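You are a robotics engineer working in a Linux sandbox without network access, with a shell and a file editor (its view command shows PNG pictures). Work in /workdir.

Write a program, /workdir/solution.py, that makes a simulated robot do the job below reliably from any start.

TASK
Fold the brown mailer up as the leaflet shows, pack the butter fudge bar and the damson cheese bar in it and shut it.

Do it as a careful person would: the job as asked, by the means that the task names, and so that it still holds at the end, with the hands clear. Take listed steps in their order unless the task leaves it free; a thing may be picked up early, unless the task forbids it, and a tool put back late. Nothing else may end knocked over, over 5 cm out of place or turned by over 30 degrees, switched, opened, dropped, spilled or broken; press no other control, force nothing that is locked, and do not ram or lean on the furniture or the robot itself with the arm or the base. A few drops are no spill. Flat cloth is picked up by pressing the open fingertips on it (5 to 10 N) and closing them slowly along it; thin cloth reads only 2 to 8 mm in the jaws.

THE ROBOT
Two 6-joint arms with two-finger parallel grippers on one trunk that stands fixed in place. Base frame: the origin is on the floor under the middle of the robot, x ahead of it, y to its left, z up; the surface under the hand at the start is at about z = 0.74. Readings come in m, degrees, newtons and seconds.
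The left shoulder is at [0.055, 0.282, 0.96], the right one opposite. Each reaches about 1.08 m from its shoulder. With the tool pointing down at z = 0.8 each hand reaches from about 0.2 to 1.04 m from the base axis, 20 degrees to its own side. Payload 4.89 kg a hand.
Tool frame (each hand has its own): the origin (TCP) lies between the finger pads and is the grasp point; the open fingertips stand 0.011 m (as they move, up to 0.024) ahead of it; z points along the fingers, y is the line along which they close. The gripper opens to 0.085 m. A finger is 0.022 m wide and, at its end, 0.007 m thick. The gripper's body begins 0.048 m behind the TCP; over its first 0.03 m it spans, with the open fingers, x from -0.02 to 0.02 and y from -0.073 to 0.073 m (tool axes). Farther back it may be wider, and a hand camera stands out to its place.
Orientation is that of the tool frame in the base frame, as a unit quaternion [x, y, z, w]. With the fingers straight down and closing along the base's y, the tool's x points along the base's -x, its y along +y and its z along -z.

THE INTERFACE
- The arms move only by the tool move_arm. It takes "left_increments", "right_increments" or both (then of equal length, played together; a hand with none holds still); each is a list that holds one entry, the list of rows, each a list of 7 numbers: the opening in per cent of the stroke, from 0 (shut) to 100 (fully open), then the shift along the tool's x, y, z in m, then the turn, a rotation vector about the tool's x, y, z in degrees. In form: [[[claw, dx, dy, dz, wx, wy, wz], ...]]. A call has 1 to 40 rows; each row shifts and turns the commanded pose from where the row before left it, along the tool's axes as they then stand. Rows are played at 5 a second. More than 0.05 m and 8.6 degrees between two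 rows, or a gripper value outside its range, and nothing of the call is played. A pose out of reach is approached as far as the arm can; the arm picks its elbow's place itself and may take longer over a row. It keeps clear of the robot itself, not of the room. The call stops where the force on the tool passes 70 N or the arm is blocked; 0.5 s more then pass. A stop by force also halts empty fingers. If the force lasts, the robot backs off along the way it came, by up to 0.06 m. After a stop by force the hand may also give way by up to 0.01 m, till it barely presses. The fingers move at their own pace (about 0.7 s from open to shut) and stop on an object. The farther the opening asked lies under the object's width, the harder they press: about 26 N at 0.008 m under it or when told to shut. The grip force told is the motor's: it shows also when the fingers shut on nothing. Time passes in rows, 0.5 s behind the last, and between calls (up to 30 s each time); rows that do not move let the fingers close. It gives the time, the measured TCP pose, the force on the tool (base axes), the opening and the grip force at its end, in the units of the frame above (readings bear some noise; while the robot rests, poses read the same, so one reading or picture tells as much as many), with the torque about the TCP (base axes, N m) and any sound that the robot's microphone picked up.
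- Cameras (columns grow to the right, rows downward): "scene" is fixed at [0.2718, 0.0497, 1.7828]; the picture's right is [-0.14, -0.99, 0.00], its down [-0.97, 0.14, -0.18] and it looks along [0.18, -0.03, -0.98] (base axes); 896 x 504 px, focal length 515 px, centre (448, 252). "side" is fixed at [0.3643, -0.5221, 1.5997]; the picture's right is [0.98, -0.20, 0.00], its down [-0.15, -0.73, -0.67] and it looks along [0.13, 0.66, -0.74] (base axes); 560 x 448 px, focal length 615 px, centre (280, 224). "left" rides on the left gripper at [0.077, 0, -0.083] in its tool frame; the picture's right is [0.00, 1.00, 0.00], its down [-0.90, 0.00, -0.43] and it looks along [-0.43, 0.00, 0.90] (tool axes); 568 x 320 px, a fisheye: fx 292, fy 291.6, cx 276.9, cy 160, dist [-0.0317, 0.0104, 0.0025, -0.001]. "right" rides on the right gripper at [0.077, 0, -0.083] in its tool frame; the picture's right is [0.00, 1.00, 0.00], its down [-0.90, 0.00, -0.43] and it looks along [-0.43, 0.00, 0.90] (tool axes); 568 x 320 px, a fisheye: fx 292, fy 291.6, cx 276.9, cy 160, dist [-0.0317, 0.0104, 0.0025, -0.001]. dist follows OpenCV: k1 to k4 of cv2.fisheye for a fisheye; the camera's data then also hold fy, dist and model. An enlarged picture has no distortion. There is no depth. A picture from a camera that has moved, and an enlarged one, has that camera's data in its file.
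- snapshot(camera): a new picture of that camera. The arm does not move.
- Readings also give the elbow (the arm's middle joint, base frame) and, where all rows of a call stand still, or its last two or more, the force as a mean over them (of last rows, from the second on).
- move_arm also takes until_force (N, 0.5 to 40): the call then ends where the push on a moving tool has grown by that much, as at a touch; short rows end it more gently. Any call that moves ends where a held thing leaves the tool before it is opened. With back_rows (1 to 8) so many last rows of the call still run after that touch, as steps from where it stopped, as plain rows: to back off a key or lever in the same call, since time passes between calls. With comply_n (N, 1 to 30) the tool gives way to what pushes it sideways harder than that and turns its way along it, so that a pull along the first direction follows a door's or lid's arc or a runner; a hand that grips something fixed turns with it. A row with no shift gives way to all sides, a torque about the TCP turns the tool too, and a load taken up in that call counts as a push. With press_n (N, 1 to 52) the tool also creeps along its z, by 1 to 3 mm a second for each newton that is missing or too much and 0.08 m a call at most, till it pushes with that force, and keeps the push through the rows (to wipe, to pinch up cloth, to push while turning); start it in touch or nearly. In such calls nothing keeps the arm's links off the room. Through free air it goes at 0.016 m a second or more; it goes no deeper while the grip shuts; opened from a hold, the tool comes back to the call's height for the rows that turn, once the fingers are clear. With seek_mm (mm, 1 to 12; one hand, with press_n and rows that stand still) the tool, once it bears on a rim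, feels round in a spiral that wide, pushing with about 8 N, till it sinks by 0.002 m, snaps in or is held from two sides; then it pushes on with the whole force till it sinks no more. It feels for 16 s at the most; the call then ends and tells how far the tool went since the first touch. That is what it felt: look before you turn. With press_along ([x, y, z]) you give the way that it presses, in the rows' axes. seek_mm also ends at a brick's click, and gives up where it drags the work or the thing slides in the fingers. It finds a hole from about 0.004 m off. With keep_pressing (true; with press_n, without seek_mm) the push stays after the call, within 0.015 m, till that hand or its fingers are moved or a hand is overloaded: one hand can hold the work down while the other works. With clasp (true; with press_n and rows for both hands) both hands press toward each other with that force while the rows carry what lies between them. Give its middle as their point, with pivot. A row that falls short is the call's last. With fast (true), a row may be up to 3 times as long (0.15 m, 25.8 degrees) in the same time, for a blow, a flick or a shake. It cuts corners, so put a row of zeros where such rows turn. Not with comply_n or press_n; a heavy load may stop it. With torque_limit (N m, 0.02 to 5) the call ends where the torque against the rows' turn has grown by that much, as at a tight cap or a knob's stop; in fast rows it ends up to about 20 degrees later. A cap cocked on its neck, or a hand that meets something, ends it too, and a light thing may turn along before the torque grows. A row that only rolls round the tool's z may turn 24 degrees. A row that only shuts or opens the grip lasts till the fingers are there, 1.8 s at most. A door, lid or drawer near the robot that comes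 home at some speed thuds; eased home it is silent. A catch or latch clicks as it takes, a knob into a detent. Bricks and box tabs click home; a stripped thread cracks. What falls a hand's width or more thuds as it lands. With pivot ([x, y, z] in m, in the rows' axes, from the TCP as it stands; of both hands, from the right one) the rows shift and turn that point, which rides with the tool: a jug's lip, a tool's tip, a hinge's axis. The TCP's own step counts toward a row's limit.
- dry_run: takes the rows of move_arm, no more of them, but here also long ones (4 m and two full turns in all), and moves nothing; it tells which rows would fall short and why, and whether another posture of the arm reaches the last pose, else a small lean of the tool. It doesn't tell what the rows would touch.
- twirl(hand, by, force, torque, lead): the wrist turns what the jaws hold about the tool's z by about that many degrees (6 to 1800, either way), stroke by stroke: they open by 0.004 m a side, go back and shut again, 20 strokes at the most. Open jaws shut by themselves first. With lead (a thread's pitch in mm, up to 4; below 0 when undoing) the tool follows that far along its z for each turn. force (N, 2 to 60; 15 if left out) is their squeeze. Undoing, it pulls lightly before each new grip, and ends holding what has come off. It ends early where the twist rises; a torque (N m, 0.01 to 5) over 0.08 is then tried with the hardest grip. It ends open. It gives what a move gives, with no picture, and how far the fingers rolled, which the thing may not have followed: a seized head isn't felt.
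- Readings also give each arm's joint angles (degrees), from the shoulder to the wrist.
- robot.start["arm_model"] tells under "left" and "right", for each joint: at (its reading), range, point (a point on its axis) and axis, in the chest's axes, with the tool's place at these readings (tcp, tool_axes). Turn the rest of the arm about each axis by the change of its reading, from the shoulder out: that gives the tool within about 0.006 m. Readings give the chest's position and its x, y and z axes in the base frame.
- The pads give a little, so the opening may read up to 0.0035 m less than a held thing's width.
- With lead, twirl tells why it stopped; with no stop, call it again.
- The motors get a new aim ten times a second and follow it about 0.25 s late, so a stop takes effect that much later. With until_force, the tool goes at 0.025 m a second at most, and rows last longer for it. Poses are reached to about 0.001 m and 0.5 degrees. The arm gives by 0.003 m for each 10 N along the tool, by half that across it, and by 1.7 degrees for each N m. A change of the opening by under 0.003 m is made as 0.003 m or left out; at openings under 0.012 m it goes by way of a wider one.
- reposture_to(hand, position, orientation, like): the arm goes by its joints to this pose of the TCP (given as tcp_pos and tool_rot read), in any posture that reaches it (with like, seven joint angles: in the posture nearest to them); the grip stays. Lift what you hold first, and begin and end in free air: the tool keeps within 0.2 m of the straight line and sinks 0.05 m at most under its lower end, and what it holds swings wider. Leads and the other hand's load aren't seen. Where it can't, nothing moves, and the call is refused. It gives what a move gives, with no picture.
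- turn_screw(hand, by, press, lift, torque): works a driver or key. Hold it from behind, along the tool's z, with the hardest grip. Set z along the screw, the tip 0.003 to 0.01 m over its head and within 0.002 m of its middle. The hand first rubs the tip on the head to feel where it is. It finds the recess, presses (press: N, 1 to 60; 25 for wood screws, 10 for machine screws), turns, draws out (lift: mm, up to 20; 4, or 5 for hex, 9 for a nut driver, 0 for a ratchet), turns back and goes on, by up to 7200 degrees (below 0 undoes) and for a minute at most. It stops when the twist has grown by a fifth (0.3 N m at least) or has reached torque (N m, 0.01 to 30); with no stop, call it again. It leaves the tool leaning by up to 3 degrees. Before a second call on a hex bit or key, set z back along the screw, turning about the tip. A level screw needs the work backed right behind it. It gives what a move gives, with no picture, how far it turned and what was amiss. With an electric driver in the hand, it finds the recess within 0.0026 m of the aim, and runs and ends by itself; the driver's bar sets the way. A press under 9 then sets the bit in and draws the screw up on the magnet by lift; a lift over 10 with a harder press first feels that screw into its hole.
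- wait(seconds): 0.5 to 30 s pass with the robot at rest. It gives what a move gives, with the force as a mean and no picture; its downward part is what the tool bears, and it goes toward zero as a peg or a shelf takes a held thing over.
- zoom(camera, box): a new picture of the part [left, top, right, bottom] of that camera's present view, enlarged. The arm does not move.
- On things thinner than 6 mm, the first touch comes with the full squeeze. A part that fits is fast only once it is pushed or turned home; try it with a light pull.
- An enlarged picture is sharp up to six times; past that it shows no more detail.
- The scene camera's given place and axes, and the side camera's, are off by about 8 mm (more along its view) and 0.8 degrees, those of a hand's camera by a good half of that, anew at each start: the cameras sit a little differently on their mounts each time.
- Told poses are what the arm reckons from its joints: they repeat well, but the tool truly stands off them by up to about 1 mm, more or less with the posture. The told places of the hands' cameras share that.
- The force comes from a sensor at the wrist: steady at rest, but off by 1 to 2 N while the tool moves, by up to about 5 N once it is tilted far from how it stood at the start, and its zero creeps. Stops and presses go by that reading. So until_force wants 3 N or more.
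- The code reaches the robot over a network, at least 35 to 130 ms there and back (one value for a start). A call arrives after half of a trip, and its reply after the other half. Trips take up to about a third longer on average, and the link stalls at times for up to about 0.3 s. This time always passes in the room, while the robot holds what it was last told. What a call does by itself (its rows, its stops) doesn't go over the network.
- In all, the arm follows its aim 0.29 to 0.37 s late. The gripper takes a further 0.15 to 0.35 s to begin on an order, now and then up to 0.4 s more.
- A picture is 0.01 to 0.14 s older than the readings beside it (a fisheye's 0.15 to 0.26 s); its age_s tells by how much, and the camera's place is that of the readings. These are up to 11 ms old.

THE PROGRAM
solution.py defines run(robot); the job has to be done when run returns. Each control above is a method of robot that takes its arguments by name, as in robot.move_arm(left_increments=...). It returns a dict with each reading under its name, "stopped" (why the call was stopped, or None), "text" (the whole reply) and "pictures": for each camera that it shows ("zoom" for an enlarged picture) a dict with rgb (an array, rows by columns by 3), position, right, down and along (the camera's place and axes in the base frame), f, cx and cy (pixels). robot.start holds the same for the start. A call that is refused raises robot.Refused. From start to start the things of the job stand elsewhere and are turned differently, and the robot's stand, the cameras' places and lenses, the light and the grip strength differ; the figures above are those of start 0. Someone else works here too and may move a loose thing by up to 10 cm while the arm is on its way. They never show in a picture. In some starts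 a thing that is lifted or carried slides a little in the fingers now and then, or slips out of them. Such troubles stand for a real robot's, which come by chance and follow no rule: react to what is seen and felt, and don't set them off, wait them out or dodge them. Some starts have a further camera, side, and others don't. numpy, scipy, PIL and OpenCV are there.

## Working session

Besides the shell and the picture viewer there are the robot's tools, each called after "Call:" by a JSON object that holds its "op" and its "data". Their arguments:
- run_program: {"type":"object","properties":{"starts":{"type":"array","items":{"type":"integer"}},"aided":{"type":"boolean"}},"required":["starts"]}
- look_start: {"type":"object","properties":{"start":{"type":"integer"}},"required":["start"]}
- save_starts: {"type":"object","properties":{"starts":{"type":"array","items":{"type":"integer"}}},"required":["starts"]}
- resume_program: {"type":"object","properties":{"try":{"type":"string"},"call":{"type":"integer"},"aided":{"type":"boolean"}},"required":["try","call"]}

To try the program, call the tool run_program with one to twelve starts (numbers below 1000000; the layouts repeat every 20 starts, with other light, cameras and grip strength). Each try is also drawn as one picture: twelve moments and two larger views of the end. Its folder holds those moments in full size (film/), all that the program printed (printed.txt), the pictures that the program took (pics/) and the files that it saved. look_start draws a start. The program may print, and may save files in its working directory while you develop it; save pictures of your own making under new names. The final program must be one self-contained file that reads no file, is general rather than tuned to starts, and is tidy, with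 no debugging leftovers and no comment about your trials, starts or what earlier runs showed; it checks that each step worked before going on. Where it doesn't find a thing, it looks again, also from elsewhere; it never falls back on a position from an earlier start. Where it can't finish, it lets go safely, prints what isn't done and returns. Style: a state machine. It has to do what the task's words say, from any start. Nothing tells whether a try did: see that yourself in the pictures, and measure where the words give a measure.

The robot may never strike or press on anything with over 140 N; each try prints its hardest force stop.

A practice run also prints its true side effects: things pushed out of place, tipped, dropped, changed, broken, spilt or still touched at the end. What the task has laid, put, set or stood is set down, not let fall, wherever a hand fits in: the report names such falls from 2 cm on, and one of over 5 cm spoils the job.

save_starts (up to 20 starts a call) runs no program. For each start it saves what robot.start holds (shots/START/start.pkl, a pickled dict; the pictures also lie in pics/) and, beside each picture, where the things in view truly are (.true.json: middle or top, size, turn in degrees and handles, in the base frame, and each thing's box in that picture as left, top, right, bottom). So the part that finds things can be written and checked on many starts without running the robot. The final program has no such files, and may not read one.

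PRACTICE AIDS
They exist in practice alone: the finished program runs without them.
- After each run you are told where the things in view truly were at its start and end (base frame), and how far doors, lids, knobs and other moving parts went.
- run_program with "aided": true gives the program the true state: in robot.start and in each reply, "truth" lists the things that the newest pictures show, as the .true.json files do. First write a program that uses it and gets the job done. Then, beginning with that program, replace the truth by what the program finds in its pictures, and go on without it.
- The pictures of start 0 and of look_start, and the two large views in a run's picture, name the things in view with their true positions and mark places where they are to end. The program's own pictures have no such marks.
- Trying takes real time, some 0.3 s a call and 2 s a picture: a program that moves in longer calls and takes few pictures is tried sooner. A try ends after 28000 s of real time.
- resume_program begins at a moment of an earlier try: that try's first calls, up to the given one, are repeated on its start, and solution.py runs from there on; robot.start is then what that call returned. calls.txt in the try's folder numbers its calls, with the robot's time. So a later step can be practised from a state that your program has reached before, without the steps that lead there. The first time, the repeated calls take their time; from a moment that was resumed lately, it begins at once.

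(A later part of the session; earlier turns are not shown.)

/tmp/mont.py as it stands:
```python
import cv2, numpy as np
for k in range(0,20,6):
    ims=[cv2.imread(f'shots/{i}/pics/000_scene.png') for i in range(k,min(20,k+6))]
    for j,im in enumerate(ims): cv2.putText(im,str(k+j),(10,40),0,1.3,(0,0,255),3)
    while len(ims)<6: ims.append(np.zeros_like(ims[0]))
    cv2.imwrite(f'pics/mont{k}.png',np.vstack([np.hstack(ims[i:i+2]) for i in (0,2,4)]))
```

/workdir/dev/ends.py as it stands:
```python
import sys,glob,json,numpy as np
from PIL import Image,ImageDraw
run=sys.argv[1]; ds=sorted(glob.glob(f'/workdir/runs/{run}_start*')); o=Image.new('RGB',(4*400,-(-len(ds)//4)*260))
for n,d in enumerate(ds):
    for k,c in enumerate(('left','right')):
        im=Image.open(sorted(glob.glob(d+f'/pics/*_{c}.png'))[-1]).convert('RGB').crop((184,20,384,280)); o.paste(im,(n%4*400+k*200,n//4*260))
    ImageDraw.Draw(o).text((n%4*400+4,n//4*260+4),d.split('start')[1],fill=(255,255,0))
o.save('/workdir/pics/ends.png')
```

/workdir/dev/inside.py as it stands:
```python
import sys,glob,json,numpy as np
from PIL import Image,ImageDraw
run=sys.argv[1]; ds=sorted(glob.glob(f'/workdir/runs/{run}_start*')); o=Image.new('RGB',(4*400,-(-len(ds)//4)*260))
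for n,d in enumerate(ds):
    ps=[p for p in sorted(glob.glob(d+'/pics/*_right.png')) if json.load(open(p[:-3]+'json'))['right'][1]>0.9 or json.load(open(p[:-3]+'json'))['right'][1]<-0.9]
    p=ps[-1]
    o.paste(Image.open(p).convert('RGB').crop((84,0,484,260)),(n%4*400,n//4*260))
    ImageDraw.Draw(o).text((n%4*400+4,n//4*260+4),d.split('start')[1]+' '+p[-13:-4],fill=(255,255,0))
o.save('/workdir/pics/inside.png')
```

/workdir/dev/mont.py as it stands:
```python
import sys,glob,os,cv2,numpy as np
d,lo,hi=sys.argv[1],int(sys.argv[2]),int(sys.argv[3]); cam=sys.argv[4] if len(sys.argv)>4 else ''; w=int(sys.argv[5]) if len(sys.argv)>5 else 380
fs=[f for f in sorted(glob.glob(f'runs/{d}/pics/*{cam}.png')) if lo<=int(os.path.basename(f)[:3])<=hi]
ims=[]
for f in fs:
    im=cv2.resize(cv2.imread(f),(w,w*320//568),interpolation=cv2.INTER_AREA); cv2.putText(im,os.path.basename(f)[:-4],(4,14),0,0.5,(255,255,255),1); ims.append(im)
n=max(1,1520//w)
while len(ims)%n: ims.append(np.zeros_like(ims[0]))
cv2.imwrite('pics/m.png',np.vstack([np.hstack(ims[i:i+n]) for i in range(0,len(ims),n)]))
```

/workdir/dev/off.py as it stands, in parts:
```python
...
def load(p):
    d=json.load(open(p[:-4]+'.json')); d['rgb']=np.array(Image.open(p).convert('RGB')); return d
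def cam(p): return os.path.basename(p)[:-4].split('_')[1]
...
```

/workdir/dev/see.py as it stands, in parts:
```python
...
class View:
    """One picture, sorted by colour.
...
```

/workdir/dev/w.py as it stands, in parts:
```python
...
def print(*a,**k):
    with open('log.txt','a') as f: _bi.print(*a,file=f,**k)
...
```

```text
truly, parts that move: brown mailer tuck flap turns from 90 (shut) to 0 (open) degrees: -0 at the start, -42.5 to 110.4 on the way, 88.3 at the end; brown mailer left lid wing turns from 90 (shut) to 0 (open) degrees: 0 at the start, 0 to 168.3 on the way, 91.6 at the end; brown mailer lid turns from 90 (shut) to 0 (open) degrees: -0 at the start, -1.2 to 91.3 on the way, 91.3 at the end; brown mailer right inner wall turns from 90 (shut) to 0 (open) degrees: 0 at the start, 0 to 131.9 on the way, 86.5 at the end; brown mailer right lid wing turns from 90 (shut) to 0 (open) degrees: 0 at the start, 0 to 168.3 on the way, 91.9 at the end; brown mailer left back ear turns from 90 (shut) to 0 (open) degrees: 0 at the start, -70.2 to 157.4 on the way, 89.5 at the end; brown mailer back wall turns from 90 (shut) to 0 (open) degrees: -0 at the start, -0 to 161.4 on the way, 91 at the end; brown mailer right wall top turns from 90 (shut) to 0 (open) degrees: 0 at the start, -0.4 to 93.7 on the way, 92.9 at the end
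Could not pack the butter fudge bar: the butter fudge bar slipped.
The mailer is folded, packed and shut.

start 341: the program ran to its end; ended at 641 s after 301 calls; force stops 1, the hardest at 70 N; side effects: none; picture: runs/046_start341/film.png
truly, at the start (base frame, m): brown mailer middle [0.595, 0.088, 0.741], turned -145.0 degrees; butter fudge bar middle [0.604, 0.395, 0.75], turned -153.0 degrees; brown mailer inside top [0.597, 0.085, 0.743], turned -145.0 degrees; damson cheese bar middle [0.647, -0.319, 0.75], turned -32.0 degrees; brown mailer right lid wing middle [0.614, -0.123, 0.741], turned to 0.0 degrees (shut 90.0, open 0.0); brown mailer right back ear middle [0.553, -0.053, 0.741], turned to 0.0 degrees (shut 90.0, open 0.0); brown mailer left front ear middle [0.637, 0.23, 0.741], turned to -0.0 degrees (shut 90.0, open 0.0); brown mailer right inner wall middle [0.432, -0.027, 0.741], turned to 0.0 degrees (shut 90.0, open 0.0); brown mailer right wall top middle [0.461, -0.006, 0.741], turned to 0.0 degrees (shut 90.0, open 0.0); brown mailer right outer wall middle [0.491, 0.015, 0.741], turned to -0.0 degrees (shut 90.0, open 0.0); brown mailer lid middle [0.701, -0.061, 0.741], turned to -0.0 degrees (shut 90.0, open 0.0); brown mailer left wall top middle [0.729, 0.183, 0.741], turned to 0.0 degrees (shut 90.0, open 0.0); brown mailer left inner wall middle [0.758, 0.204, 0.741], turned to 0.0 degrees (shut 90.0, open 0.0); brown mailer left outer wall middle [0.699, 0.162, 0.741], turned to -0.0 degrees (shut 90.0, open 0.0); brown mailer back wall middle [0.649, 0.013, 0.741], turned to -0.0 degrees (shut 90.0, open 0.0); brown mailer tuck flap middle [0.752, -0.132, 0.741], turned to -0.0 degrees (shut 90.0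, open 0.0)
truly, at the end (base frame, m): brown mailer middle [0.475, -0.031, 0.741], turned -90.0 degrees; butter fudge bar middle [0.479, 0.018, 0.753], turned -179.0 degrees; brown mailer inside top [0.479, -0.031, 0.743], turned -90.0 degrees; damson cheese bar middle [0.477, -0.047, 0.753], turned 0.0 degrees; brown mailer left wall top middle [0.476, 0.06, 0.808], turned to 91.5 degrees (shut 90.0, open 0.0); brown mailer right wall top middle [0.475, -0.121, 0.808], turned to 92.8 degrees (shut 90.0, open 0.0); brown mailer left outer wall middle [0.476, 0.063, 0.775], turned to 89.6 degrees (shut 90.0, open 0.0); brown mailer right outer wall middle [0.475, -0.124, 0.775], turned to 89.6 degrees (shut 90.0, open 0.0); brown mailer left front ear middle [0.443, 0.06, 0.774], turned to 89.5 degrees (shut 90.0, open 0.0); brown mailer left lid wing middle [0.476, 0.051, 0.781], turned to 91.1 degrees (shut 90.0, open 0.0); brown mailer right lid wing middle [0.476, -0.112, 0.781], turned to 91.1 degrees (shut 90.0, open 0.0); brown mailer left inner wall middle [0.476, 0.056, 0.775], turned to 87.9 degrees (shut 90.0, open 0.0); brown mailer right front ear middle [0.442, -0.121, 0.774], turned to 89.5 degrees (shut 90.0, open 0.0); brown mailer right inner wall middle [0.475, -0.117, 0.775], turned to 86.6 degrees (shut 90.0, open 0.0); brown mailer right back ear middle [0.507, -0.121, 0.773], turned to 89.5 degrees (shut 90.0, open 0.0); brown mailer left back ear middle [0.508, 0.059, 0.773], turned to 89.5 degrees (shut 90.0, open 0.0)
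truly, parts that move: brown mailer right lid wing turns from 90 (shut) to 0 (open) degrees: 0 at the start, 0 to 166.9 on the way, 91.1 at the end; brown mailer right back ear turns from 90 (shut) to 0 (open) degrees: 0 at the start, -60.5 to 158.3 on the way, 89.5 at the end; brown mailer left front ear turns from 90 (shut) to 0 (open) degrees: -0 at the start, -70.1 to 157 on the way, 89.5 at the end; brown mailer right inner wall turns from 90 (shut) to 0 (open) degrees: 0 at the start, 0 to 130.5 on the way, 86.6 at the end; brown mailer right wall top turns from 90 (shut) to 0 (open) degrees: 0 at the start, -1 to 93.4 on the way, 92.8 at the end; brown mailer right outer wall turns from 90 (shut) to 0 (open) degrees: -0 at the start, -0.1 to 90.5 on the way, 89.6 at the end; brown mailer lid turns from 90 (shut) to 0 (open) degrees: -0 at the start, -2.6 to 91.2 on the way, 91.2 at the end; brown mailer left wall top turns from 90 (shut) to 0 (open) degrees: 0 at the start, -0.8 to 92.8 on the way, 91.5 at the end
The mailer is folded, packed and shut.
```

```bash
cd /workdir; python3 dev/ends.py 046; python3 dev/inside.py 046; cmp solution.py runs/046_start341/solution.py && echo same; for s in 333 314 341; do echo == $s; cat runs/046_start$s/printed.txt; grep -v -E "s (move_arm|snapshot)$" runs/046_start$s/calls.txt | head; done; ls runs/046_start333/pics/*_left.png | xargs -n1 basename | tail -32 | tr '\n' ' '
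```

```text
same
== 333
Could not pack the butter fudge bar: the butter fudge bar slipped.
The mailer is folded, packed and shut.
== 314
The mailer is folded, packed and shut.
== 341
The mailer is folded, packed and shut.
157_left.png 169_left.png 172_left.png 175_left.png 179_left.png 192_left.png 204_left.png 208_left.png 241_left.png 244_left.png 248_left.png 250_left.png 252_left.png 266_left.png 269_left.png 273_left.png 276_left.png 279_left.png 281_left.png 283_left.png 285_left.png 291_left.png 302_left.png 307_left.png 355_left.png 358_left.png 363_left.png 370_left.png 375_left.png 378_left.png 382_left.png 394_left.png 
```

View /workdir/pics/ends.png

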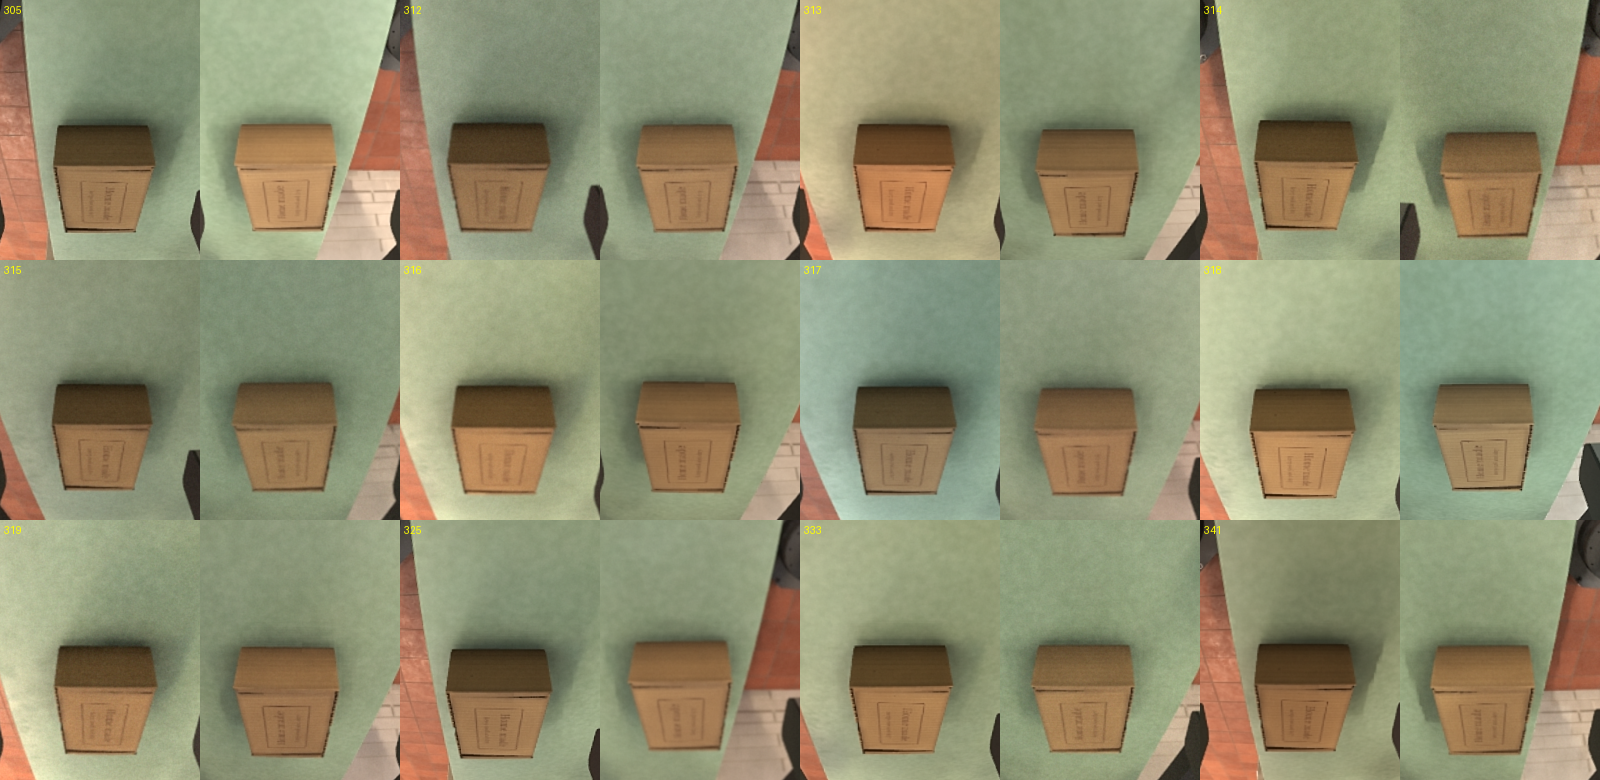

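View /workdir/pics/inside.png

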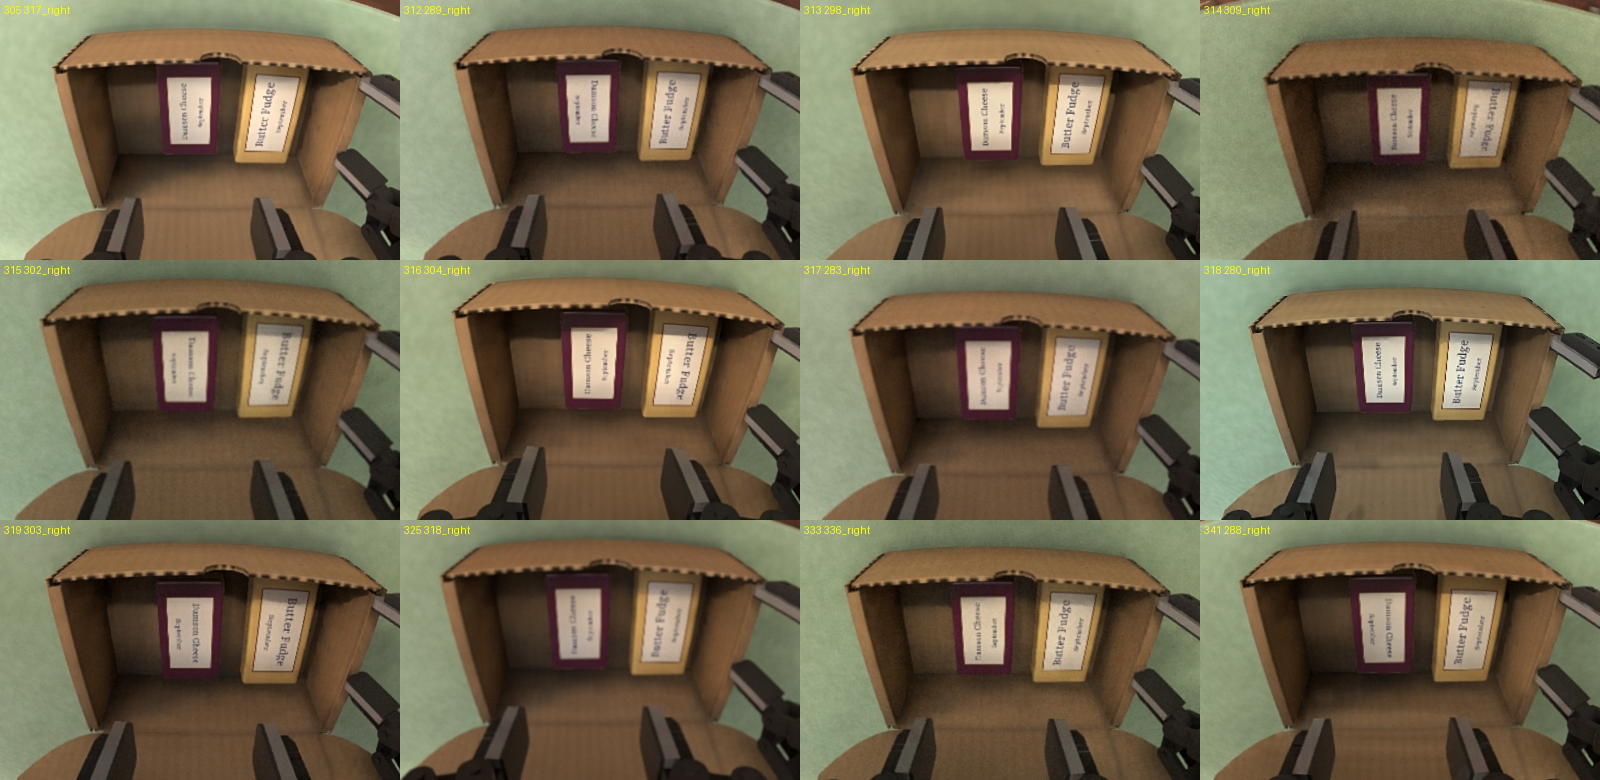

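```bash
cd /workdir && python3 dev/mont.py 046_start333 246 303 left; cat > dev/tints.py <<'EOF'
exec(open('/workdir/dev/off.py').read())
rows=[]
for p in sorted(glob.glob('/workdir/runs/04[1456]_start*/pics/000_*.png')+glob.glob('/workdir/runs/038_start*/pics/000_*.png')+glob.glob('/workdir/shots/*/pics/*.png')):
    if cam(p)=='side': continue
    v=View(load(p),np.zeros(7)); rows.append((*v.tint,v.colours['table'].mean(),v.colours['card'].mean(),p[9:]))
a=np.array([r[:5] for r in rows]); print(len(a)); print(np.percentile(a,[0,1,5,50,95,99,100],axis=0))
for r in sorted(rows,key=lambda r:r[1]-r[0])[:6]: print(np.round(r[:5],2),r[5])
print()
for r in sorted(rows,key=lambda r:-r[0])[:6]: print(np.round(r[:5],2),r[5])
print()
for r in sorted(rows,key=lambda r:r[1])[:6]: print(np.round(r[:5],2),r[5])
EOF
python3 dev/tints.py
```

```text
348
[[-0.21  0.1   4.77  0.17  0.04]
 [-0.18  0.14  4.83  0.21  0.05]
 [-0.15  0.17  4.87  0.26  0.07]
 [-0.09  0.24  5.03  0.53  0.16]
 [-0.03  0.29  5.27  0.62  0.27]
 [-0.    0.31  5.35  0.65  0.29]
 [ 0.05  0.33  5.37  0.66  0.3 ]]
[-0.06  0.18  5.12  0.46  0.29] runs/038_start206/pics/000_right.png
[-0.07  0.19  5.14  0.56  0.24] runs/046_start317/pics/000_right.png
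[-0.07  0.19  5.    0.25  0.06] shots/104/pics/000_scene.png
[-0.08  0.18  5.29  0.58  0.25] shots/117/pics/000_right.png
[-0.09  0.17  5.19  0.58  0.24] shots/125/pics/000_right.png
[-0.01  0.25  5.37  0.49  0.28] runs/038_start212/pics/000_right.png

[0.05 0.31 4.92 0.49 0.09] runs/046_start313/pics/000_left.png
[0.01 0.32 4.91 0.23 0.06] runs/041_start220/pics/000_scene.png
[0.01 0.3  5.02 0.51 0.24] shots/132/pics/000_right.png
[0.   0.33 5.05 0.52 0.3 ] shots/8/pics/000_left.png
[-0.01  0.33  4.96  0.54  0.18] shots/107/pics/000_left.png
[-0.01  0.25  5.37  0.49  0.28] runs/038_start212/pics/000_right.png

[-0.17  0.1   4.96  0.28  0.08] runs/041_start215/pics/000_scene.png
[-0.17  0.1   4.96  0.28  0.08] runs/044_start215/pics/000_scene.png
[-0.16  0.13  5.12  0.56  0.2 ] shots/122/pics/000_right.png
[-0.21  0.14  5.16  0.59  0.22] shots/105/pics/000_right.png
[-0.17  0.15  5.24  0.55  0.3 ] shots/110/pics/000_right.png
[-0.13  0.15  4.9   0.51  0.14] runs/041_start215/pics/000_left.png
```

View /workdir/pics/m.png

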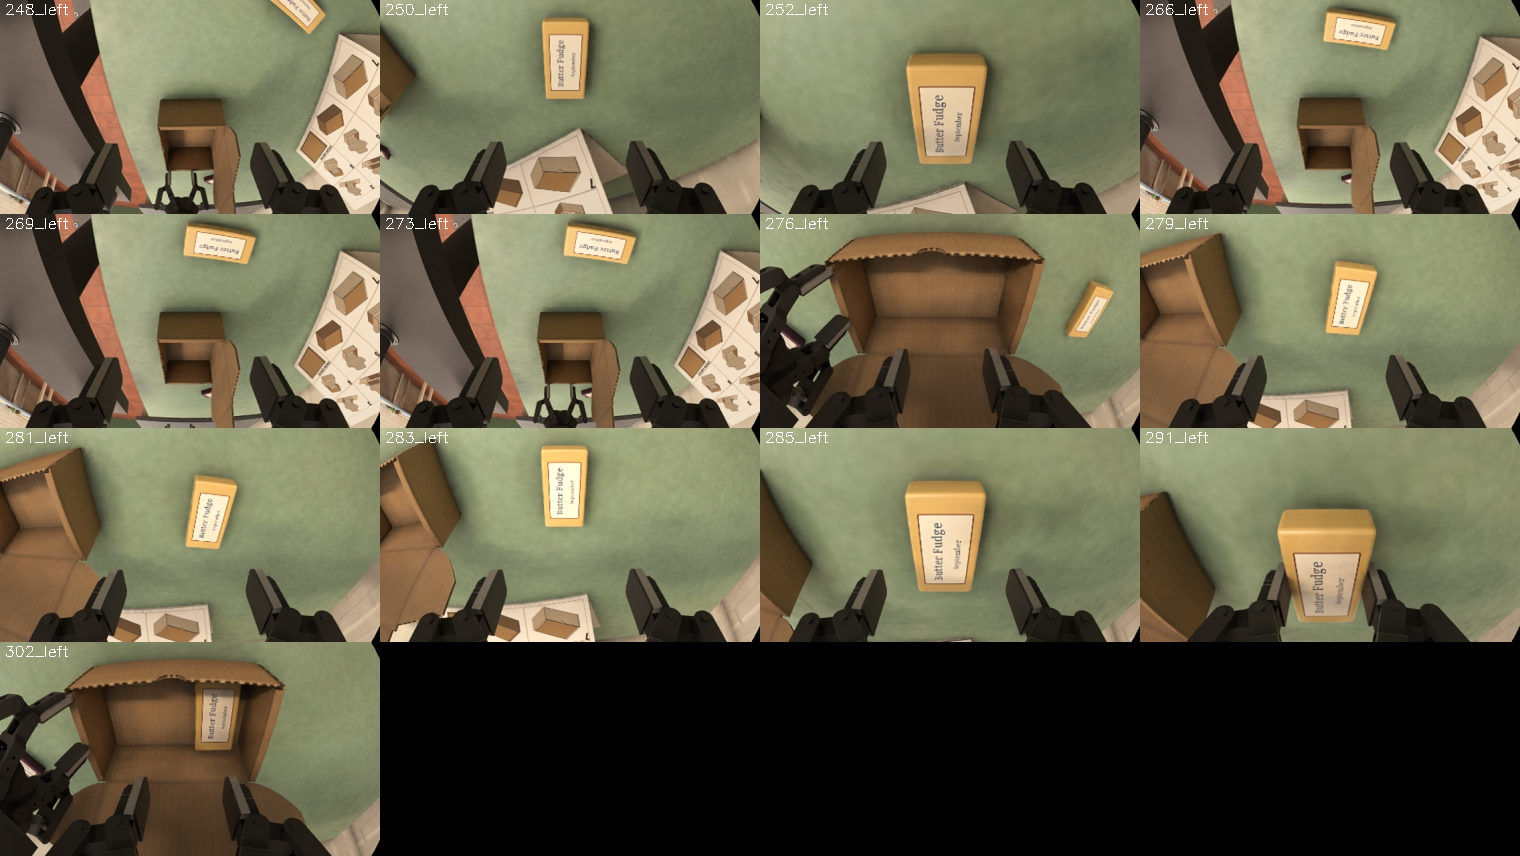

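```bash
cd /workdir && sed -n 1,45p solution.py; echo ...; grep -n -E "print\(|open\(|pickle|truth|import |\.start\b|TODO|debug" solution.py; echo; grep -n -i -E "#.*(start [0-9]|run [0-9]|trial|earlier|tried|practice)" solution.py; python3 -m py_compile solution.py && cmp solution.py runs/046_start341/solution.py && echo "identical to the version tried"
```

```text
"""Fold a mailer up from its flat blank, pack two bars in it and shut it.

The blank is found by fitting its outline to the pictures, and is slid square before the robot. From then on one hand
presses the mailer down while the other works. Card springs back, so each crease is bent well past its angle. Every
state ends by checking that it worked, and is tried again if it did not.

Lengths are in millimetres, angles in degrees and forces in newtons. Places on the mailer are given as (u, v, z):
u runs to the right, v toward the lid and z up, from the table top under the middle of the base.
"""
import collections
import contextlib
import functools
import re

import cv2
import numpy as np
from scipy import ndimage, optimize
from scipy.spatial.transform import Rotation

TABLE = 740.0  # height of the table top
STROKE = 85.0  # widest opening of the fingers
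STIFFNESS = 2.5  # newtons for each millimetre that an arm gives
LEFT, RIGHT = -1, 1
NAME = {LEFT: "left", RIGHT: "right"}
UP = np.array([0.0, 0.0, 1.0])

Pose = collections.namedtuple("Pose", "pos rot gap")
Press = collections.namedtuple("Press", "hand force height")


class Failed(Exception):
    """A step did not do what it should."""


# ---------------------------------------------------------------- geometry

def sin(angle):
    return np.sin(np.radians(angle))


def cos(angle):
    return np.cos(np.radians(angle))


def wrap(angle):
...
10:import collections
11:import contextlib
12:import functools
13:import re
15:import cv2
16:import numpy as np
17:from scipy import ndimage, optimize
18:from scipy.spatial.transform import Rotation
116:        self.reply = robot.start
279:    def footprint(self, points, size):
420:        mask = shape.footprint([self.project(points + half), self.project(points - half)], self.size) > 0
433:        mask = shape.footprint([upper, lower], self.size)
471:        inside = shape.footprint([spots + half], (2 * half + 1,) * 2).astype(np.float32)
574:        mask = shape.footprint([cells(shape.place(frame, {})[0])], MAP_SIZE)
869:        pictures = self.rig.robot.start.get("pictures", {}) if self.attempt == 0 else {}
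1604:            print(f"Could not {state.aim}: {trouble}.")
1609:                print("Not done: " + "; ".join(left_to_do(name)) + ".")
1611:    print("The mailer is folded, packed and shut.")

identical to the version tried
```

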